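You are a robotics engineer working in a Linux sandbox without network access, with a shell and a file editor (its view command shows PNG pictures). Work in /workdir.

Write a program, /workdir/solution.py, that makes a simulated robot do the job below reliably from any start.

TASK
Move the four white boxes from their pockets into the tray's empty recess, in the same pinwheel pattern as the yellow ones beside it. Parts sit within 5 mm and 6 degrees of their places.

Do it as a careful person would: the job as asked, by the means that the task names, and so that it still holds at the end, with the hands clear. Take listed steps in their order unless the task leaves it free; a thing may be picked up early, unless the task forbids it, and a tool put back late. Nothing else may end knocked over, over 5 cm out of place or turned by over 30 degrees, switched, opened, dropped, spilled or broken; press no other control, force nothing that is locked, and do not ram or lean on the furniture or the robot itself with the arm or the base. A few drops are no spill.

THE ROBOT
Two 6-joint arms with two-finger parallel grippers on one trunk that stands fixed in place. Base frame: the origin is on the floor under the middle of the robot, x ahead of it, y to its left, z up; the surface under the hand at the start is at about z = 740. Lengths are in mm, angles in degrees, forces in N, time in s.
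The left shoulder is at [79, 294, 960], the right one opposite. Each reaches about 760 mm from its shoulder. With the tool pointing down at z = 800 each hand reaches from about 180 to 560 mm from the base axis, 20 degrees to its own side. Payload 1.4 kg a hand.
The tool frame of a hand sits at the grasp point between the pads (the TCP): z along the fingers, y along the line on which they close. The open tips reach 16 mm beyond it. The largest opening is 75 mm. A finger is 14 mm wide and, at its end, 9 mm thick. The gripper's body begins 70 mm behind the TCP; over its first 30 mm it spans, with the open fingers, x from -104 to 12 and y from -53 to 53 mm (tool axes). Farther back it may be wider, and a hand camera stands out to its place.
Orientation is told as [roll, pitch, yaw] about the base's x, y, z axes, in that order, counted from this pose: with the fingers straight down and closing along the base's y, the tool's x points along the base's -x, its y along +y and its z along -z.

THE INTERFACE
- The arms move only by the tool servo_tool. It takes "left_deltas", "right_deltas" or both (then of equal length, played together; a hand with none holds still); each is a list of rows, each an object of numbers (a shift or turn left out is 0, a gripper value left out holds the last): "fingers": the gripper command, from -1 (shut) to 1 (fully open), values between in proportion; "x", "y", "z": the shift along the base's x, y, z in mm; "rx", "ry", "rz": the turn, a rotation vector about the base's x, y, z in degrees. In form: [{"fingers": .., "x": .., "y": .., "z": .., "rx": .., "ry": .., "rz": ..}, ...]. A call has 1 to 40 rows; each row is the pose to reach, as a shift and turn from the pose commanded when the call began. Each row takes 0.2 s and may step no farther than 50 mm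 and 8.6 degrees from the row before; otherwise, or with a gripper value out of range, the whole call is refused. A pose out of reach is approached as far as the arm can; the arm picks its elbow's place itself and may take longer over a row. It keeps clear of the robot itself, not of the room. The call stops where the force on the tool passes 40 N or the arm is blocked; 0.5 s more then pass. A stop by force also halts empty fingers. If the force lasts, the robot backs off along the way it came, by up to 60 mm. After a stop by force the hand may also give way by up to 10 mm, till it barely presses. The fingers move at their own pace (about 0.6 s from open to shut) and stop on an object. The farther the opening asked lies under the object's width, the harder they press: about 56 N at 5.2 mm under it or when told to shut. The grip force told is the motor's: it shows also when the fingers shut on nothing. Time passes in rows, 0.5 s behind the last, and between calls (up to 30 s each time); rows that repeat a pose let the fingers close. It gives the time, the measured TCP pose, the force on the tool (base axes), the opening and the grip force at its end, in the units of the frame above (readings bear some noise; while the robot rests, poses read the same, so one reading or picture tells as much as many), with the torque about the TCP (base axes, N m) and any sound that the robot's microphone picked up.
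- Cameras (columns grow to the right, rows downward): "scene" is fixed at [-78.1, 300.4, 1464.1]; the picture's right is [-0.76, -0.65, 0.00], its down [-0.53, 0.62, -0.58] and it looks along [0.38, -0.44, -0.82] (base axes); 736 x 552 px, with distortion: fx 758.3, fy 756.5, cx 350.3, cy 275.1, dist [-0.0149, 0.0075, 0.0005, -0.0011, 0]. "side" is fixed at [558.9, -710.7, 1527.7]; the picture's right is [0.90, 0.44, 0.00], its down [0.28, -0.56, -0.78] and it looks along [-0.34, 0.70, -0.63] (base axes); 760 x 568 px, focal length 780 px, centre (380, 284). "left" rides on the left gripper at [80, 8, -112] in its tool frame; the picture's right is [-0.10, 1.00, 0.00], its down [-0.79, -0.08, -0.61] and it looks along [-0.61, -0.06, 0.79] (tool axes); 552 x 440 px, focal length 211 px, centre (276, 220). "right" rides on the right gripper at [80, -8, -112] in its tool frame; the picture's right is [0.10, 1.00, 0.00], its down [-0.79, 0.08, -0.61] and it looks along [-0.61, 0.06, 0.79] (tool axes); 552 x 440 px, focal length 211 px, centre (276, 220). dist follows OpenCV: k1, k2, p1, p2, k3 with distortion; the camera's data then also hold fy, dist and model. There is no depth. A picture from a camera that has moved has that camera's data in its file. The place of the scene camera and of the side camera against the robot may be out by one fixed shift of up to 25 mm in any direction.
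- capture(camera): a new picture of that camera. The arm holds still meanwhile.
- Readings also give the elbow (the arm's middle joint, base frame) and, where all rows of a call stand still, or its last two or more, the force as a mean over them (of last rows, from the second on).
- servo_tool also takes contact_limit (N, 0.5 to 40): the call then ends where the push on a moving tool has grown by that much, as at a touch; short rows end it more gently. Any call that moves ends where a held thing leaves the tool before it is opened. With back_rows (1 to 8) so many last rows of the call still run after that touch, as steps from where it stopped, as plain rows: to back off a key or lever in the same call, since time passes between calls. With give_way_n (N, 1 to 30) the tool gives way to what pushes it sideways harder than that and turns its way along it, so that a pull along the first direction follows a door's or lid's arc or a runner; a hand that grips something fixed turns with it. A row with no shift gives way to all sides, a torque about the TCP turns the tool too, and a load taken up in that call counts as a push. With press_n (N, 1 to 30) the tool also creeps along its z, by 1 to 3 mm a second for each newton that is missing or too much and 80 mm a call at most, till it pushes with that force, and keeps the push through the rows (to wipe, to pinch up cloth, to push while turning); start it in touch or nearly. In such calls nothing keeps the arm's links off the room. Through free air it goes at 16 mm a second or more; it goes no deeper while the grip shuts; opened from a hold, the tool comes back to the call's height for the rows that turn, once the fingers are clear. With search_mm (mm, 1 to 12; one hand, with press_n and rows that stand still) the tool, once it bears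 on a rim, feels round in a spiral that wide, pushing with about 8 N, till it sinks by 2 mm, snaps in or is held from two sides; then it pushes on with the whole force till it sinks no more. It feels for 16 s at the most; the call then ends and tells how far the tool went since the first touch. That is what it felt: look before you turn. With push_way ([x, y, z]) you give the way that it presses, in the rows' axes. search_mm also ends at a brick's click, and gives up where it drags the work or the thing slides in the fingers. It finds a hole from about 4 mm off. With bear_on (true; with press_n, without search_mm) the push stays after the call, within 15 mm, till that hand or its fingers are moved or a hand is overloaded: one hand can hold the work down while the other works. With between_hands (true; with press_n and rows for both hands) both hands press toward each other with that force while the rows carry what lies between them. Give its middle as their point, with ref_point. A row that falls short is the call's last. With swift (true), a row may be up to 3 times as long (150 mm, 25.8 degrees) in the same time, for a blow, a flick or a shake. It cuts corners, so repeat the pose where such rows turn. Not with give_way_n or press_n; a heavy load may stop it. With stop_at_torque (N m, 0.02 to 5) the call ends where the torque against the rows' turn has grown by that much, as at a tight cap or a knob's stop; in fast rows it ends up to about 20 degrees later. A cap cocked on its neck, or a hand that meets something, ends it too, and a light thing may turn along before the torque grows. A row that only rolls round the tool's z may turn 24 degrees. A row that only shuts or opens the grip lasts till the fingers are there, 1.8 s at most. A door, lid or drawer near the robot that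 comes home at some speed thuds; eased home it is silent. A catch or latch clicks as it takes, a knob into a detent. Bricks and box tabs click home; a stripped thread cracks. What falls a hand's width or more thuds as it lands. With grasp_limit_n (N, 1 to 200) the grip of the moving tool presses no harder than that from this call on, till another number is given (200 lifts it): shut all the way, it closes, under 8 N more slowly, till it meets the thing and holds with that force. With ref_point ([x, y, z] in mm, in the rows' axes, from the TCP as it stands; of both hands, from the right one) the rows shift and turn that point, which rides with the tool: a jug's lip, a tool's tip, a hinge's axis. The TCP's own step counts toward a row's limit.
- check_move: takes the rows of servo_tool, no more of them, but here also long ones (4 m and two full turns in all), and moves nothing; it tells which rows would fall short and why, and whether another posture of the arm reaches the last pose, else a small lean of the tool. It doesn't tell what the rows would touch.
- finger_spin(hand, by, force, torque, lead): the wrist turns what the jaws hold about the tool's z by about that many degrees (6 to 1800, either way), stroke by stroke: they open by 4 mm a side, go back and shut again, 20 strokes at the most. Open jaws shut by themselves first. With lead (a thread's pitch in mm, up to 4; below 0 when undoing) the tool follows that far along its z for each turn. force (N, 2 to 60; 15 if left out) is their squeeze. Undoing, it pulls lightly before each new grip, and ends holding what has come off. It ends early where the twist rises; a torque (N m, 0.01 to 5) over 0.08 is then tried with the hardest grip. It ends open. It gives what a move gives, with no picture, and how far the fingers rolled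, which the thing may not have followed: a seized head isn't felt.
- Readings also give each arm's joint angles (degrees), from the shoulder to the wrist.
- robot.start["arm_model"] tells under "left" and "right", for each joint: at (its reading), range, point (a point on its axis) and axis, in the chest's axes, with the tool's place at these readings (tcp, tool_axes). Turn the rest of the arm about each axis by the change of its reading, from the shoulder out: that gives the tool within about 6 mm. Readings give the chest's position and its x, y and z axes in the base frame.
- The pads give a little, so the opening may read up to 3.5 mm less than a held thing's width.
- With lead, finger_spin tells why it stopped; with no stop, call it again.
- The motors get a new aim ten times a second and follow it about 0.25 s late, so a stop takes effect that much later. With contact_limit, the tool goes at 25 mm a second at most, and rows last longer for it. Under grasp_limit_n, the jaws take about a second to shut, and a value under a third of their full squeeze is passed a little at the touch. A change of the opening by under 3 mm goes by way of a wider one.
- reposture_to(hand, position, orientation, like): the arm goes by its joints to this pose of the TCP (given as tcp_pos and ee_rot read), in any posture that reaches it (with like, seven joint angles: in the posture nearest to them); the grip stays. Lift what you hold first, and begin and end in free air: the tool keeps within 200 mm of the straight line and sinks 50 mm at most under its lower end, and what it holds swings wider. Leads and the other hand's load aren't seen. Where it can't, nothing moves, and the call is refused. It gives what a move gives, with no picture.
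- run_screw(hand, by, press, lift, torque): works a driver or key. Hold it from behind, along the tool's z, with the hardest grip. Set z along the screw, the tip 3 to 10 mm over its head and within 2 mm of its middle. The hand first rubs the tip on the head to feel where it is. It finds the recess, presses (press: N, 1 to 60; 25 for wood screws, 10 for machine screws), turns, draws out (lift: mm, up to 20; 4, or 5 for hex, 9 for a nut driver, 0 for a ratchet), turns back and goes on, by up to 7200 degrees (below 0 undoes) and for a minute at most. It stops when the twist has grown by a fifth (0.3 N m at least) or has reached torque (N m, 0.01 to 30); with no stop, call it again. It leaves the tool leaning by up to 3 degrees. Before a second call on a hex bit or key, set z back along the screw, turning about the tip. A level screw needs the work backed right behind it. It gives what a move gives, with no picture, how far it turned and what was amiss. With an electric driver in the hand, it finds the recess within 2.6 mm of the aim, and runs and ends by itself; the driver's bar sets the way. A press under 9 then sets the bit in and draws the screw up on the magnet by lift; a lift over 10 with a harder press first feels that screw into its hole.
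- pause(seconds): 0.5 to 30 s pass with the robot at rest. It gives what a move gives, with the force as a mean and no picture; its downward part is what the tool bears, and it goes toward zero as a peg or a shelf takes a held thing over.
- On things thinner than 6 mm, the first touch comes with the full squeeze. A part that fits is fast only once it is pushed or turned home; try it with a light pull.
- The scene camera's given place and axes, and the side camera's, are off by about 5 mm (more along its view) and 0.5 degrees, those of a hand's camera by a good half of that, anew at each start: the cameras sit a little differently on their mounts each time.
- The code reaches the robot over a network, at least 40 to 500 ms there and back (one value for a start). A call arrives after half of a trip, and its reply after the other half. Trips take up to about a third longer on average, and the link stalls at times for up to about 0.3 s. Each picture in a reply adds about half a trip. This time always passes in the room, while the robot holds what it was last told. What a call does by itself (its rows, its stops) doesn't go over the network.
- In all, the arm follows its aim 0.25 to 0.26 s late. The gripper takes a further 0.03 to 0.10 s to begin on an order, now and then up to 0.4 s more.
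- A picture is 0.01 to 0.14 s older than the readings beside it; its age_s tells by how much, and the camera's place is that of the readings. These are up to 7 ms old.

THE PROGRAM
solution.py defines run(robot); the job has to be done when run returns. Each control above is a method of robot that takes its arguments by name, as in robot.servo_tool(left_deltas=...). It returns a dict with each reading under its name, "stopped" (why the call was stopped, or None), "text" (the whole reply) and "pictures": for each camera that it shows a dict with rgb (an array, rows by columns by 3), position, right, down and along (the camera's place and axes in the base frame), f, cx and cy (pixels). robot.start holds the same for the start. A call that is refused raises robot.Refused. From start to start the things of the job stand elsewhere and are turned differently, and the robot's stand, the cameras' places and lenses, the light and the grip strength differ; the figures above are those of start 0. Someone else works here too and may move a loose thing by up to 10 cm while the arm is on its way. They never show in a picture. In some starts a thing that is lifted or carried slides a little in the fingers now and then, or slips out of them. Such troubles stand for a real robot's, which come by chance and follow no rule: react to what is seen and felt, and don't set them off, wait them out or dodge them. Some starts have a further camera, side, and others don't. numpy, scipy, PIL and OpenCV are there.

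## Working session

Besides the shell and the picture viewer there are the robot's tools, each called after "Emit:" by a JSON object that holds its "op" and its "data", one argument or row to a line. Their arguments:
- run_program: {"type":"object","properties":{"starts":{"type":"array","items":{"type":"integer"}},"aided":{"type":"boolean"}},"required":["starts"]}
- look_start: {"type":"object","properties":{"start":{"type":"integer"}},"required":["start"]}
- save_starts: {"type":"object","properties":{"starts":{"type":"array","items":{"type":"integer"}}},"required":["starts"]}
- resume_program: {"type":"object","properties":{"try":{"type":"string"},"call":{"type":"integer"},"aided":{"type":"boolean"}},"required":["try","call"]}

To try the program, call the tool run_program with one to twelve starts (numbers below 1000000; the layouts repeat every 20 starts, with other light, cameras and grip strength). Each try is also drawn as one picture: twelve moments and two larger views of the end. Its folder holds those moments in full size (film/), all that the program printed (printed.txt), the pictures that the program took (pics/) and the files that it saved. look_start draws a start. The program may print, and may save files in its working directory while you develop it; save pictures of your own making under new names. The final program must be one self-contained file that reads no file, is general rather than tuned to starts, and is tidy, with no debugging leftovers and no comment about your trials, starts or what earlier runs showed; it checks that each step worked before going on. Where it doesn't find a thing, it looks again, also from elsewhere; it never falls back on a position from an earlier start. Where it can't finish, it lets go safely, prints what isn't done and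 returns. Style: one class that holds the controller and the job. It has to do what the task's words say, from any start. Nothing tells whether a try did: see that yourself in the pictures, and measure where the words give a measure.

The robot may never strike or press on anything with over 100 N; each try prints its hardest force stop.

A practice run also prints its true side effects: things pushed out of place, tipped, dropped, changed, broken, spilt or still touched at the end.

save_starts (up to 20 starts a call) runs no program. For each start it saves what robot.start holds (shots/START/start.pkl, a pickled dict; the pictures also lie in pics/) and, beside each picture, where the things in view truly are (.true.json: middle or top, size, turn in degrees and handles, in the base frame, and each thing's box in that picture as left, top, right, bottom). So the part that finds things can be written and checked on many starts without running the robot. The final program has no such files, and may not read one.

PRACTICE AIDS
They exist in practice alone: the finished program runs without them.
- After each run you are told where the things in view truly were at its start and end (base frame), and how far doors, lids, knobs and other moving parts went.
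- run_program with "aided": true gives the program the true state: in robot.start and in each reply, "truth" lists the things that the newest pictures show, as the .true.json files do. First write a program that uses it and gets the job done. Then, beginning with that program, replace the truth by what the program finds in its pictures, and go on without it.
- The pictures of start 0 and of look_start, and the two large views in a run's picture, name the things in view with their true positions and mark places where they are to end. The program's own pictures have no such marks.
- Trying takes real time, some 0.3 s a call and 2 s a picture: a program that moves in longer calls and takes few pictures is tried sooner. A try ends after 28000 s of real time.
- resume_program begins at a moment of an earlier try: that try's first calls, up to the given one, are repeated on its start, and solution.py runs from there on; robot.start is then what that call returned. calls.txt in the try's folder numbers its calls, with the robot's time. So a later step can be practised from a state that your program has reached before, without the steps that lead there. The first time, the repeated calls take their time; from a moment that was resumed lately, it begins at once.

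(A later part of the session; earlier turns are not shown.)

Emit:
{"op": "run_program", "data": {
  "starts": [1010,1011,1012,1013,1014,1015,1016,1017,1018,1019]
}}

```text
start 1010: the program ran to its end; ended at 281 s after 172 calls; force stops 0; side effects: none; picture: runs/030_start1010/film.png
truly, at the start (base frame, mm): pallet box middle [355.0, -38.0, 758.0], turned -90.0 degrees; pallet box middle [355.0, -90.0, 758.0], turned -90.0 degrees; pallet box middle [355.0, -142.0, 758.0], turned -90.0 degrees; pallet box middle [355.0, -194.0, 758.0], turned -90.0 degrees; steel roller middle [355.0, -358.0, 757.0], turned -90.0 degrees; pallet box middle [453.0, -40.0, 758.0], turned -180.0 degrees; pallet box middle [468.0, 3.0, 758.0], turned 90.0 degrees; pallet tray middle [427.0, -90.0, 767.0], turned -90.0 degrees; steel roller middle [355.0, -406.0, 757.0], turned -90.0 degrees; steel roller middle [479.0, -358.0, 757.0], turned -90.0 degrees; pallet box middle [496.0, -55.0, 758.0], turned -90.0 degrees; pallet box middle [511.0, -12.0, 758.0], turned 0.0 degrees; brake roller middle [355.0, -454.0, 757.0], turned -90.0 degrees; steel roller middle [479.0, -406.0, 757.0], turned -90.0 degrees; brake roller middle [479.0, -454.0, 757.0], turned -90.0 degrees; steel roller middle [355.0, -502.0, 757.0], turned -90.0 degrees
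truly, at the end (base frame, mm): pallet box middle [453.0, -170.0, 758.0], turned 0.0 degrees; pallet box middle [495.0, -184.0, 758.0], turned -90.0 degrees; pallet box middle [512.0, -142.0, 758.0], turned 0.0 degrees; pallet box middle [469.0, -128.0, 758.0], turned -90.0 degrees; steel roller middle [355.0, -358.0, 757.0], turned -90.0 degrees; steel roller middle [355.0, -406.0, 757.0], turned -90.0 degrees; brake roller middle [355.0, -454.0, 757.0], turned -90.0 degrees; steel roller middle [355.0, -502.0, 757.0], turned -90.0 degrees; steel roller middle [479.0, -358.0, 757.0], turned -90.0 degrees; steel roller middle [479.0, -406.0, 757.0], turned -90.0 degrees; brake roller middle [479.0, -454.0, 757.0], turned -90.0 degrees; pallet tray middle [427.0, -90.0, 767.0], turned -90.0 degrees; pallet box middle [453.0, -40.0, 758.0], turned 180.0 degrees; pallet box middle [468.0, 3.0, 758.0], turned 90.0 degrees; pallet box middle [496.0, -55.0, 758.0], turned -90.0 degrees
Done: the four white boxes sit in the recess.

start 1011: the program ran to its end; ended at 281 s after 176 calls; force stops 0; side effects: none; picture: runs/030_start1011/film.png
truly, at the start (base frame, mm): pallet box middle [355.0, 162.0, 758.0], turned -90.0 degrees; pallet box middle [355.0, 110.0, 758.0], turned -90.0 degrees; pallet box middle [277.0, 94.0, 751.0], turned 175.0 degrees; pallet box middle [355.0, 6.0, 758.0], turned -90.0 degrees; steel roller middle [355.0, -158.0, 757.0], turned -90.0 degrees; pallet box middle [468.0, 203.0, 758.0], turned 90.0 degrees; pallet box middle [453.0, 160.0, 758.0], turned -180.0 degrees; steel roller middle [355.0, -206.0, 757.0], turned -90.0 degrees; pallet tray middle [427.0, 110.0, 767.0], turned -90.0 degrees; pallet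 box middle [511.0, 188.0, 758.0], turned 0.0 degrees; pallet box middle [496.0, 145.0, 758.0], turned -90.0 degrees; brake roller middle [355.0, -254.0, 757.0], turned -90.0 degrees; steel roller middle [479.0, -158.0, 757.0], turned -90.0 degrees; steel roller middle [479.0, -206.0, 757.0], turned -90.0 degrees; steel roller middle [355.0, -302.0, 757.0], turned -90.0 degrees; brake roller middle [479.0, -254.0, 757.0], turned -90.0 degrees
truly, at the end (base frame, mm): pallet box middle [455.0, 30.0, 758.0], turned 0.0 degrees; pallet box middle [512.0, 62.0, 758.0], turned 0.0 degrees; pallet box middle [469.0, 73.0, 758.0], turned 88.0 degrees; pallet box middle [498.0, 19.0, 758.0], turned -90.0 degrees; steel roller middle [355.0, -302.0, 757.0], turned -90.0 degrees; brake roller middle [355.0, -254.0, 757.0], turned -90.0 degrees; steel roller middle [355.0, -206.0, 757.0], turned -90.0 degrees; steel roller middle [355.0, -158.0, 757.0], turned -90.0 degrees; brake roller middle [479.0, -254.0, 757.0], turned -90.0 degrees; pallet box middle [468.0, 203.0, 758.0], turned 90.0 degrees; steel roller middle [479.0, -206.0, 757.0], turned -90.0 degrees; pallet box middle [453.0, 160.0, 758.0], turned -180.0 degrees; steel roller middle [479.0, -158.0, 757.0], turned -90.0 degrees; pallet box middle [511.0, 188.0, 758.0], turned 0.0 degrees; pallet tray middle [427.0, 110.0, 767.0], turned -90.0 degrees; pallet box middle [496.0, 145.0, 758.0], turned -90.0 degrees
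Done: the four white boxes sit in the recess.

start 1012: the program ran to its end; ended at 338 s after 186 calls; force stops 0; side effects: none; picture: runs/030_start1012/film.png
truly, at the start (base frame, mm): pallet box middle [405.0, 162.0, 758.0], turned -90.0 degrees; pallet box middle [405.0, 110.0, 758.0], turned -90.0 degrees; pallet box middle [331.0, 65.0, 751.0], turned 159.0 degrees; pallet box middle [329.0, -18.0, 751.0], turned 174.0 degrees; pallet box middle [503.0, 160.0, 758.0], turned -180.0 degrees; pallet box middle [518.0, 203.0, 758.0], turned 90.0 degrees; pallet tray middle [477.0, 110.0, 767.0], turned -90.0 degrees; steel roller middle [405.0, -158.0, 757.0], turned -90.0 degrees; pallet box middle [546.0, 146.0, 758.0], turned -90.0 degrees; pallet box middle [561.0, 189.0, 758.0], turned 0.0 degrees; steel roller middle [405.0, -206.0, 757.0], turned -90.0 degrees; brake roller middle [405.0, -254.0, 757.0], turned -90.0 degrees; steel roller middle [529.0, -158.0, 757.0], turned -90.0 degrees; steel roller middle [405.0, -302.0, 757.0], turned -90.0 degrees; steel roller middle [529.0, -206.0, 757.0], turned -90.0 degrees; brake roller middle [529.0, -254.0, 757.0], turned -90.0 degrees
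truly, at the end (base frame, mm): pallet box middle [545.0, 16.0, 758.0], turned -90.0 degrees; pallet box middle [562.0, 59.0, 758.0], turned -180.0 degrees; pallet box middle [502.0, 30.0, 758.0], turned -180.0 degrees; pallet box middle [520.0, 73.0, 758.0], turned 90.0 degrees; steel roller middle [405.0, -302.0, 757.0], turned -90.0 degrees; brake roller middle [405.0, -254.0, 757.0], turned -90.0 degrees; steel roller middle [405.0, -206.0, 757.0], turned -90.0 degrees; steel roller middle [405.0, -158.0, 757.0], turned -90.0 degrees; brake roller middle [529.0, -254.0, 757.0], turned -90.0 degrees; pallet box middle [518.0, 203.0, 758.0], turned 90.0 degrees; steel roller middle [529.0, -206.0, 757.0], turned -90.0 degrees; pallet box middle [503.0, 160.0, 758.0], turned -180.0 degrees; steel roller middle [529.0, -158.0, 757.0], turned -90.0 degrees; pallet tray middle [477.0, 110.0, 767.0], turned -90.0 degrees; pallet box middle [561.0, 189.0, 758.0], turned 0.0 degrees; pallet box middle [546.0, 146.0, 758.0], turned -90.0 degrees
Done: the four white boxes sit in the recess.

start 1013: the program ran to its end; ended at 297 s after 185 calls; force stops 0; side effects: none; picture: runs/030_start1013/film.png
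truly, at the start (base frame, mm): pallet box middle [405.0, 12.0, 758.0], turned -90.0 degrees; pallet box middle [405.0, -40.0, 758.0], turned -90.0 degrees; pallet box middle [405.0, -92.0, 758.0], turned -90.0 degrees; pallet box middle [436.0, -247.0, 751.0], turned -29.0 degrees; steel roller middle [405.0, -308.0, 757.0], turned -90.0 degrees; steel roller middle [405.0, -356.0, 757.0], turned -90.0 degrees; pallet box middle [503.0, 10.0, 758.0], turned -180.0 degrees; pallet box middle [518.0, 53.0, 758.0], turned 90.0 degrees; pallet tray middle [477.0, -40.0, 767.0], turned -90.0 degrees; steel roller middle [529.0, -308.0, 757.0], turned -90.0 degrees; brake roller middle [405.0, -404.0, 757.0], turned -90.0 degrees; pallet box middle [546.0, -5.0, 758.0], turned -90.0 degrees; pallet box middle [561.0, 38.0, 758.0], turned 0.0 degrees; steel roller middle [529.0, -356.0, 757.0], turned -90.0 degrees; steel roller middle [405.0, -452.0, 757.0], turned -90.0 degrees; brake roller middle [529.0, -404.0, 757.0], turned -90.0 degrees
truly, at the end (base frame, mm): pallet box middle [503.0, -120.0, 758.0], turned 0.0 degrees; pallet box middle [545.0, -134.0, 758.0], turned -90.0 degrees; pallet box middle [520.0, -78.0, 758.0], turned -90.0 degrees; pallet box middle [562.0, -92.0, 758.0], turned 0.0 degrees; steel roller middle [405.0, -356.0, 757.0], turned -90.0 degrees; steel roller middle [405.0, -308.0, 757.0], turned -90.0 degrees; brake roller middle [405.0, -404.0, 757.0], turned -90.0 degrees; steel roller middle [405.0, -452.0, 757.0], turned -90.0 degrees; steel roller middle [529.0, -356.0, 757.0], turned -90.0 degrees; steel roller middle [529.0, -308.0, 757.0], turned -90.0 degrees; brake roller middle [529.0, -404.0, 757.0], turned -90.0 degrees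; pallet tray middle [477.0, -40.0, 767.0], turned -90.0 degrees; pallet box middle [518.0, 53.0, 758.0], turned 90.0 degrees
Done: the four white boxes sit in the recess.

start 1014: the program ran to its end; ended at 320 s after 187 calls; force stops 0; side effects: none; picture: runs/030_start1014/film.png
truly, at the start (base frame, mm): pallet box middle [305.0, 62.0, 758.0], turned -90.0 degrees; pallet box middle [305.0, 10.0, 758.0], turned -90.0 degrees; pallet box middle [305.0, -42.0, 758.0], turned -90.0 degrees; pallet box middle [305.0, -94.0, 758.0], turned -90.0 degrees; steel roller middle [305.0, -258.0, 757.0], turned -90.0 degrees; steel roller middle [305.0, -306.0, 757.0], turned -90.0 degrees; steel roller middle [429.0, -258.0, 757.0], turned -90.0 degrees; pallet tray middle [377.0, 10.0, 767.0], turned -90.0 degrees; pallet box middle [403.0, 60.0, 758.0], turned -180.0 degrees; pallet box middle [418.0, 103.0, 758.0], turned 90.0 degrees; steel roller middle [429.0, -306.0, 757.0], turned -90.0 degrees; brake roller middle [305.0, -354.0, 757.0], turned -90.0 degrees; pallet box middle [446.0, 45.0, 758.0], turned -90.0 degrees; pallet box middle [461.0, 88.0, 758.0], turned 0.0 degrees; brake roller middle [429.0, -354.0, 757.0], turned -90.0 degrees; steel roller middle [305.0, -402.0, 757.0], turned -90.0 degrees
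truly, at the end (base frame, mm): pallet box middle [458.0, -38.0, 758.0], turned -180.0 degrees; pallet box middle [416.0, -27.0, 758.0], turned -90.0 degrees; pallet box middle [445.0, -81.0, 758.0], turned -90.0 degrees; pallet box middle [402.0, -69.0, 758.0], turned -180.0 degrees; brake roller middle [305.0, -354.0, 757.0], turned -90.0 degrees; steel roller middle [305.0, -306.0, 757.0], turned -90.0 degrees; steel roller middle [305.0, -402.0, 757.0], turned -90.0 degrees; steel roller middle [305.0, -258.0, 757.0], turned -90.0 degrees; brake roller middle [429.0, -354.0, 757.0], turned -90.0 degrees; steel roller middle [429.0, -306.0, 757.0], turned -90.0 degrees; steel roller middle [429.0, -258.0, 757.0], turned -90.0 degrees; pallet box middle [418.0, 103.0, 758.0], turned 90.0 degrees; pallet box middle [403.0, 60.0, 758.0], turned -180.0 degrees; pallet box middle [461.0, 88.0, 758.0], turned 0.0 degrees; pallet box middle [446.0, 45.0, 758.0], turned -90.0 degrees; pallet tray middle [377.0, 10.0, 767.0], turned -90.0 degrees
Done: the four white boxes sit in the recess.

start 1015: the program ran to its end; ended at 270 s after 170 calls; force stops 0; side effects: none; picture: runs/030_start1015/film.png
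truly, at the start (base frame, mm): pallet box middle [355.0, 162.0, 758.0], turned -90.0 degrees; pallet box middle [355.0, 110.0, 758.0], turned -90.0 degrees; pallet box middle [355.0, 58.0, 758.0], turned -90.0 degrees; pallet box middle [355.0, 6.0, 758.0], turned -90.0 degrees; pallet box middle [468.0, 203.0, 758.0], turned 90.0 degrees; pallet box middle [453.0, 160.0, 758.0], turned -180.0 degrees; pallet tray middle [427.0, 110.0, 767.0], turned -90.0 degrees; pallet box middle [511.0, 188.0, 758.0], turned 0.0 degrees; pallet box middle [496.0, 145.0, 758.0], turned -90.0 degrees; steel roller middle [355.0, -158.0, 757.0], turned -90.0 degrees; steel roller middle [355.0, -206.0, 757.0], turned -90.0 degrees; brake roller middle [355.0, -254.0, 757.0], turned -90.0 degrees; steel roller middle [479.0, -158.0, 757.0], turned -90.0 degrees; steel roller middle [479.0, -206.0, 757.0], turned -90.0 degrees; steel roller middle [355.0, -302.0, 757.0], turned -90.0 degrees; brake roller middle [479.0, -254.0, 757.0], turned -90.0 degrees
truly, at the end (base frame, mm): pallet box middle [470.0, 73.0, 758.0], turned -90.0 degrees; pallet box middle [512.0, 62.0, 758.0], turned 0.0 degrees; pallet box middle [455.0, 30.0, 758.0], turned 0.0 degrees; pallet box middle [498.0, 19.0, 758.0], turned -89.0 degrees; steel roller middle [355.0, -302.0, 757.0], turned -90.0 degrees; brake roller middle [355.0, -254.0, 757.0], turned -90.0 degrees; steel roller middle [355.0, -206.0, 757.0], turned -90.0 degrees; steel roller middle [355.0, -158.0, 757.0], turned -90.0 degrees; brake roller middle [479.0, -254.0, 757.0], turned -90.0 degrees; pallet box middle [468.0, 203.0, 758.0], turned 90.0 degrees; steel roller middle [479.0, -206.0, 757.0], turned -90.0 degrees; pallet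 box middle [453.0, 160.0, 758.0], turned 180.0 degrees; pallet box middle [511.0, 188.0, 758.0], turned 0.0 degrees; steel roller middle [479.0, -158.0, 757.0], turned -90.0 degrees; pallet tray middle [427.0, 110.0, 767.0], turned -90.0 degrees; pallet box middle [496.0, 145.0, 758.0], turned -90.0 degrees
Done: the four white boxes sit in the recess.

start 1016: the program ran to its end; ended at 363 s after 210 calls; force stops 0; side effects: none; picture: runs/030_start1016/film.png
truly, at the start (base frame, mm): pallet box middle [355.0, 162.0, 758.0], turned -90.0 degrees; pallet box middle [355.0, 110.0, 758.0], turned -90.0 degrees; pallet box middle [273.0, -1.0, 751.0], turned -171.0 degrees; pallet box middle [301.0, -76.0, 751.0], turned 52.0 degrees; steel roller middle [355.0, -158.0, 757.0], turned -90.0 degrees; steel roller middle [355.0, -206.0, 757.0], turned -90.0 degrees; pallet box middle [468.0, 203.0, 758.0], turned 90.0 degrees; pallet box middle [453.0, 160.0, 758.0], turned -180.0 degrees; brake roller middle [355.0, -254.0, 757.0], turned -90.0 degrees; pallet tray middle [427.0, 110.0, 767.0], turned -90.0 degrees; pallet box middle [511.0, 188.0, 758.0], turned 0.0 degrees; pallet box middle [496.0, 146.0, 758.0], turned -90.0 degrees; steel roller middle [479.0, -158.0, 757.0], turned -90.0 degrees; steel roller middle [355.0, -302.0, 757.0], turned -90.0 degrees; steel roller middle [479.0, -206.0, 757.0], turned -90.0 degrees; brake roller middle [479.0, -254.0, 757.0], turned -90.0 degrees
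truly, at the end (base frame, mm): pallet box middle [494.0, 16.0, 758.0], turned -90.0 degrees; pallet box middle [452.0, 30.0, 758.0], turned 0.0 degrees; pallet box middle [469.0, 75.0, 758.0], turned 89.0 degrees; pallet box middle [511.0, 59.0, 758.0], turned 179.0 degrees; steel roller middle [355.0, -302.0, 757.0], turned -90.0 degrees; brake roller middle [355.0, -254.0, 757.0], turned -90.0 degrees; steel roller middle [355.0, -206.0, 757.0], turned -90.0 degrees; steel roller middle [355.0, -158.0, 757.0], turned -90.0 degrees; brake roller middle [479.0, -254.0, 757.0], turned -90.0 degrees; steel roller middle [479.0, -206.0, 757.0], turned -90.0 degrees; pallet box middle [468.0, 203.0, 758.0], turned 90.0 degrees; pallet box middle [453.0, 160.0, 758.0], turned -180.0 degrees; steel roller middle [479.0, -158.0, 757.0], turned -90.0 degrees; pallet box middle [511.0, 188.0, 758.0], turned 0.0 degrees; pallet tray middle [427.0, 110.0, 767.0], turned -90.0 degrees; pallet box middle [496.0, 146.0, 758.0], turned -90.0 degrees
Setback: the box is not where it was
Done: the four white boxes sit in the recess.

start 1017: the program ran to its end; ended at 289 s after 175 calls; force stops 0; side effects: none; picture: runs/030_start1017/film.png
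truly, at the start (base frame, mm): pallet box middle [305.0, 112.0, 758.0], turned -90.0 degrees; pallet box middle [305.0, 60.0, 758.0], turned -90.0 degrees; pallet box middle [305.0, 8.0, 758.0], turned -90.0 degrees; pallet box middle [305.0, -44.0, 758.0], turned -90.0 degrees; pallet box middle [418.0, 153.0, 758.0], turned 90.0 degrees; pallet box middle [403.0, 110.0, 758.0], turned -180.0 degrees; pallet box middle [461.0, 138.0, 758.0], turned 0.0 degrees; steel roller middle [305.0, -208.0, 757.0], turned -90.0 degrees; pallet box middle [446.0, 95.0, 758.0], turned -90.0 degrees; pallet tray middle [377.0, 60.0, 767.0], turned -90.0 degrees; steel roller middle [305.0, -256.0, 757.0], turned -90.0 degrees; steel roller middle [429.0, -208.0, 757.0], turned -90.0 degrees; steel roller middle [429.0, -256.0, 757.0], turned -90.0 degrees; brake roller middle [305.0, -304.0, 757.0], turned -90.0 degrees; brake roller middle [429.0, -304.0, 757.0], turned -90.0 degrees; steel roller middle [305.0, -352.0, 757.0], turned -90.0 degrees
truly, at the end (base frame, mm): pallet box middle [462.0, 12.0, 758.0], turned 0.0 degrees; pallet box middle [419.0, 23.0, 758.0], turned -91.0 degrees; pallet box middle [447.0, -32.0, 758.0], turned -88.0 degrees; pallet box middle [405.0, -20.0, 758.0], turned 0.0 degrees; steel roller middle [305.0, -352.0, 757.0], turned -90.0 degrees; brake roller middle [305.0, -304.0, 757.0], turned -90.0 degrees; steel roller middle [305.0, -256.0, 757.0], turned -90.0 degrees; steel roller middle [305.0, -208.0, 757.0], turned -90.0 degrees; brake roller middle [429.0, -304.0, 757.0], turned -90.0 degrees; steel roller middle [429.0, -256.0, 757.0], turned -90.0 degrees; steel roller middle [429.0, -208.0, 757.0], turned -90.0 degrees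; pallet box middle [418.0, 153.0, 758.0], turned 90.0 degrees; pallet box middle [403.0, 110.0, 758.0], turned -180.0 degrees; pallet box middle [461.0, 138.0, 758.0], turned 0.0 degrees; pallet box middle [446.0, 95.0, 758.0], turned -90.0 degrees; pallet tray middle [377.0, 60.0, 767.0], turned -90.0 degrees
Done: the four white boxes sit in the recess.

start 1018: the program ran to its end; ended at 383 s after 221 calls; force stops 0; side effects: none; picture: runs/030_start1018/film.png
truly, at the start (base frame, mm): pallet box middle [405.0, 12.0, 758.0], turned -90.0 degrees; pallet box middle [405.0, -40.0, 758.0], turned -90.0 degrees; pallet box middle [335.0, -114.0, 751.0], turned -3.0 degrees; pallet box middle [327.0, -194.0, 751.0], turned -26.0 degrees; steel roller middle [405.0, -308.0, 757.0], turned -90.0 degrees; pallet box middle [503.0, 10.0, 758.0], turned 180.0 degrees; pallet box middle [518.0, 53.0, 758.0], turned 90.0 degrees; steel roller middle [405.0, -356.0, 757.0], turned -90.0 degrees; pallet tray middle [477.0, -40.0, 767.0], turned -90.0 degrees; brake roller middle [405.0, -404.0, 757.0], turned -90.0 degrees; pallet box middle [546.0, -5.0, 758.0], turned -90.0 degrees; pallet box middle [561.0, 38.0, 758.0], turned 0.0 degrees; steel roller middle [529.0, -308.0, 757.0], turned -90.0 degrees; steel roller middle [405.0, -452.0, 757.0], turned -90.0 degrees; steel roller middle [529.0, -356.0, 757.0], turned -90.0 degrees; brake roller middle [529.0, -404.0, 757.0], turned -90.0 degrees
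truly, at the end (base frame, mm): pallet box middle [548.0, -134.0, 758.0], turned -90.0 degrees; pallet box middle [562.0, -92.0, 758.0], turned 0.0 degrees; pallet box middle [503.0, -120.0, 758.0], turned 0.0 degrees; pallet box middle [519.0, -78.0, 758.0], turned 90.0 degrees; steel roller middle [405.0, -356.0, 757.0], turned -90.0 degrees; steel roller middle [405.0, -308.0, 757.0], turned -90.0 degrees; brake roller middle [405.0, -404.0, 757.0], turned -90.0 degrees; steel roller middle [405.0, -452.0, 757.0], turned -90.0 degrees; steel roller middle [529.0, -356.0, 757.0], turned -90.0 degrees; steel roller middle [529.0, -308.0, 757.0], turned -90.0 degrees; brake roller middle [529.0, -404.0, 757.0], turned -90.0 degrees; pallet tray middle [477.0, -40.0, 767.0], turned -90.0 degrees; pallet box middle [518.0, 53.0, 758.0], turned 90.0 degrees
Setback: the box slipped out of the fingers
Setback: the box slipped out of the fingers
Done: the four white boxes sit in the recess.

start 1019: the program ran to its end; ended at 287 s after 189 calls; force stops 0; side effects: none; picture: runs/030_start1019/film.png
truly, at the start (base frame, mm): pallet box middle [405.0, 12.0, 758.0], turned -90.0 degrees; pallet box middle [327.0, 12.0, 751.0], turned -166.0 degrees; pallet box middle [321.0, -103.0, 751.0], turned 12.0 degrees; pallet box middle [405.0, -144.0, 758.0], turned -90.0 degrees; steel roller middle [405.0, -308.0, 757.0], turned -90.0 degrees; steel roller middle [405.0, -356.0, 757.0], turned -90.0 degrees; brake roller middle [405.0, -404.0, 757.0], turned -90.0 degrees; steel roller middle [529.0, -308.0, 757.0], turned -90.0 degrees; pallet tray middle [477.0, -40.0, 767.0], turned -90.0 degrees; steel roller middle [529.0, -356.0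, 757.0], turned -90.0 degrees; steel roller middle [405.0, -452.0, 757.0], turned -90.0 degrees; pallet box middle [503.0, 10.0, 758.0], turned 180.0 degrees; brake roller middle [529.0, -404.0, 757.0], turned -90.0 degrees; pallet box middle [518.0, 53.0, 758.0], turned 90.0 degrees; pallet box middle [546.0, -5.0, 758.0], turned -90.0 degrees; pallet box middle [561.0, 38.0, 758.0], turned 0.0 degrees
truly, at the end (base frame, mm): pallet box middle [562.0, -88.0, 758.0], turned -180.0 degrees; pallet box middle [506.0, -120.0, 758.0], turned -180.0 degrees; pallet box middle [519.0, -78.0, 758.0], turned -91.0 degrees; pallet box middle [548.0, -131.0, 758.0], turned -90.0 degrees; steel roller middle [405.0, -356.0, 757.0], turned -90.0 degrees; steel roller middle [405.0, -308.0, 757.0], turned -90.0 degrees; brake roller middle [405.0, -404.0, 757.0], turned -90.0 degrees; steel roller middle [405.0, -452.0, 757.0], turned -90.0 degrees; steel roller middle [529.0, -356.0, 757.0], turned -90.0 degrees; steel roller middle [529.0, -308.0, 757.0], turned -90.0 degrees; brake roller middle [529.0, -404.0, 757.0], turned -90.0 degrees; pallet tray middle [477.0, -40.0, 767.0], turned -90.0 degrees; pallet box middle [518.0, 53.0, 758.0], turned 90.0 degrees
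Setback: the box slipped out of the fingers
While getting clear: the arm stopped: stopped in row 2 (right hand): the held thing left the tool; the commanded pose is now the measured one
Setback: the box is not where it was
Done: the four white boxes sit in the recess.
```

```bash
cd /workdir/dev; cat > /tmp/m.py <<'E'
import numpy as np
S=np.array([(26.25,-78.5,0),(40.75,-35.5,90),(83.75,-50,0),(69.25,-93,90)])
R={1010:((427,-90),[(453,-170,0),(495,-184,-90),(512,-142,0),(469,-128,-90)]),
1011:((427,110),[(455,30,0),(512,62,0),(469,73,88),(498,19,-90)]),
1012:((477,110),[(545,16,-90),(562,59,-180),(502,30,-180),(520,73,90)]),
1013:((477,-40),[(503,-120,0),(545,-134,-90),(520,-78,-90),(562,-92,0)]),
1014:((377,10),[(458,-38,-180),(416,-27,-90),(445,-81,-90),(402,-69,-180)]),
1015:((427,110),[(470,73,-90),(512,62,0),(455,30,0),(498,19,-89)]),
1016:((427,110),[(494,16,-90),(452,30,0),(469,75,89),(511,59,179)]),
1017:((377,60),[(462,12,0),(419,23,-91),(447,-32,-88),(405,-20,0)]),
1018:((477,-40),[(548,-134,-90),(562,-92,0),(503,-120,0),(519,-78,90)]),
1019:((477,-40),[(562,-88,-180),(506,-120,-180),(519,-78,-91),(548,-131,-90)])}
for s,(t,B) in R.items():
    B=np.array(B,float); d=np.linalg.norm(B[:,None,:2]-t-S[None,:,:2],axis=2); k=d.argmin(1)
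    print(s,sorted(k),d.min(1).round(1),np.abs((B[:,2]-S[k,2]+90)%180-90))
E
python3 /tmp/m.py; cmp ../solution.py ../runs/030_start1019/solution.py && echo same
```

```text
1010 [np.int64(0), np.int64(1), np.int64(2), np.int64(3)] [1.5 1.6 2.4 2.8] [0. 0. 0. 0.]
1011 [np.int64(0), np.int64(1), np.int64(2), np.int64(3)] [2.3 2.4 2.  2.7] [0. 0. 2. 0.]
1012 [np.int64(0), np.int64(1), np.int64(2), np.int64(3)] [1.6 1.6 2.  2.7] [0. 0. 0. 0.]
1013 [np.int64(0), np.int64(1), np.int64(2), np.int64(3)] [1.5 1.6 3.4 2.4] [0. 0. 0. 0.]
1014 [np.int64(0), np.int64(1), np.int64(2), np.int64(3)] [3.4 2.3 2.4 1.3] [0. 0. 0. 0.]
1015 [np.int64(0), np.int64(1), np.int64(2), np.int64(3)] [2.7 2.4 2.3 2.7] [0. 0. 0. 1.]
1016 [np.int64(0), np.int64(1), np.int64(2), np.int64(3)] [2.5 2.  1.3 1. ] [0. 0. 1. 1.]
1017 [np.int64(0), np.int64(1), np.int64(2), np.int64(3)] [2.4 2.  1.2 2.3] [0. 1. 2. 0.]
1018 [np.int64(0), np.int64(1), np.int64(2), np.int64(3)] [2.  2.4 1.5 2.8] [0. 0. 0. 0.]
1019 [np.int64(0), np.int64(1), np.int64(2), np.int64(3)] [2.4 3.1 2.8 2.7] [0. 0. 1. 0.]
same
```

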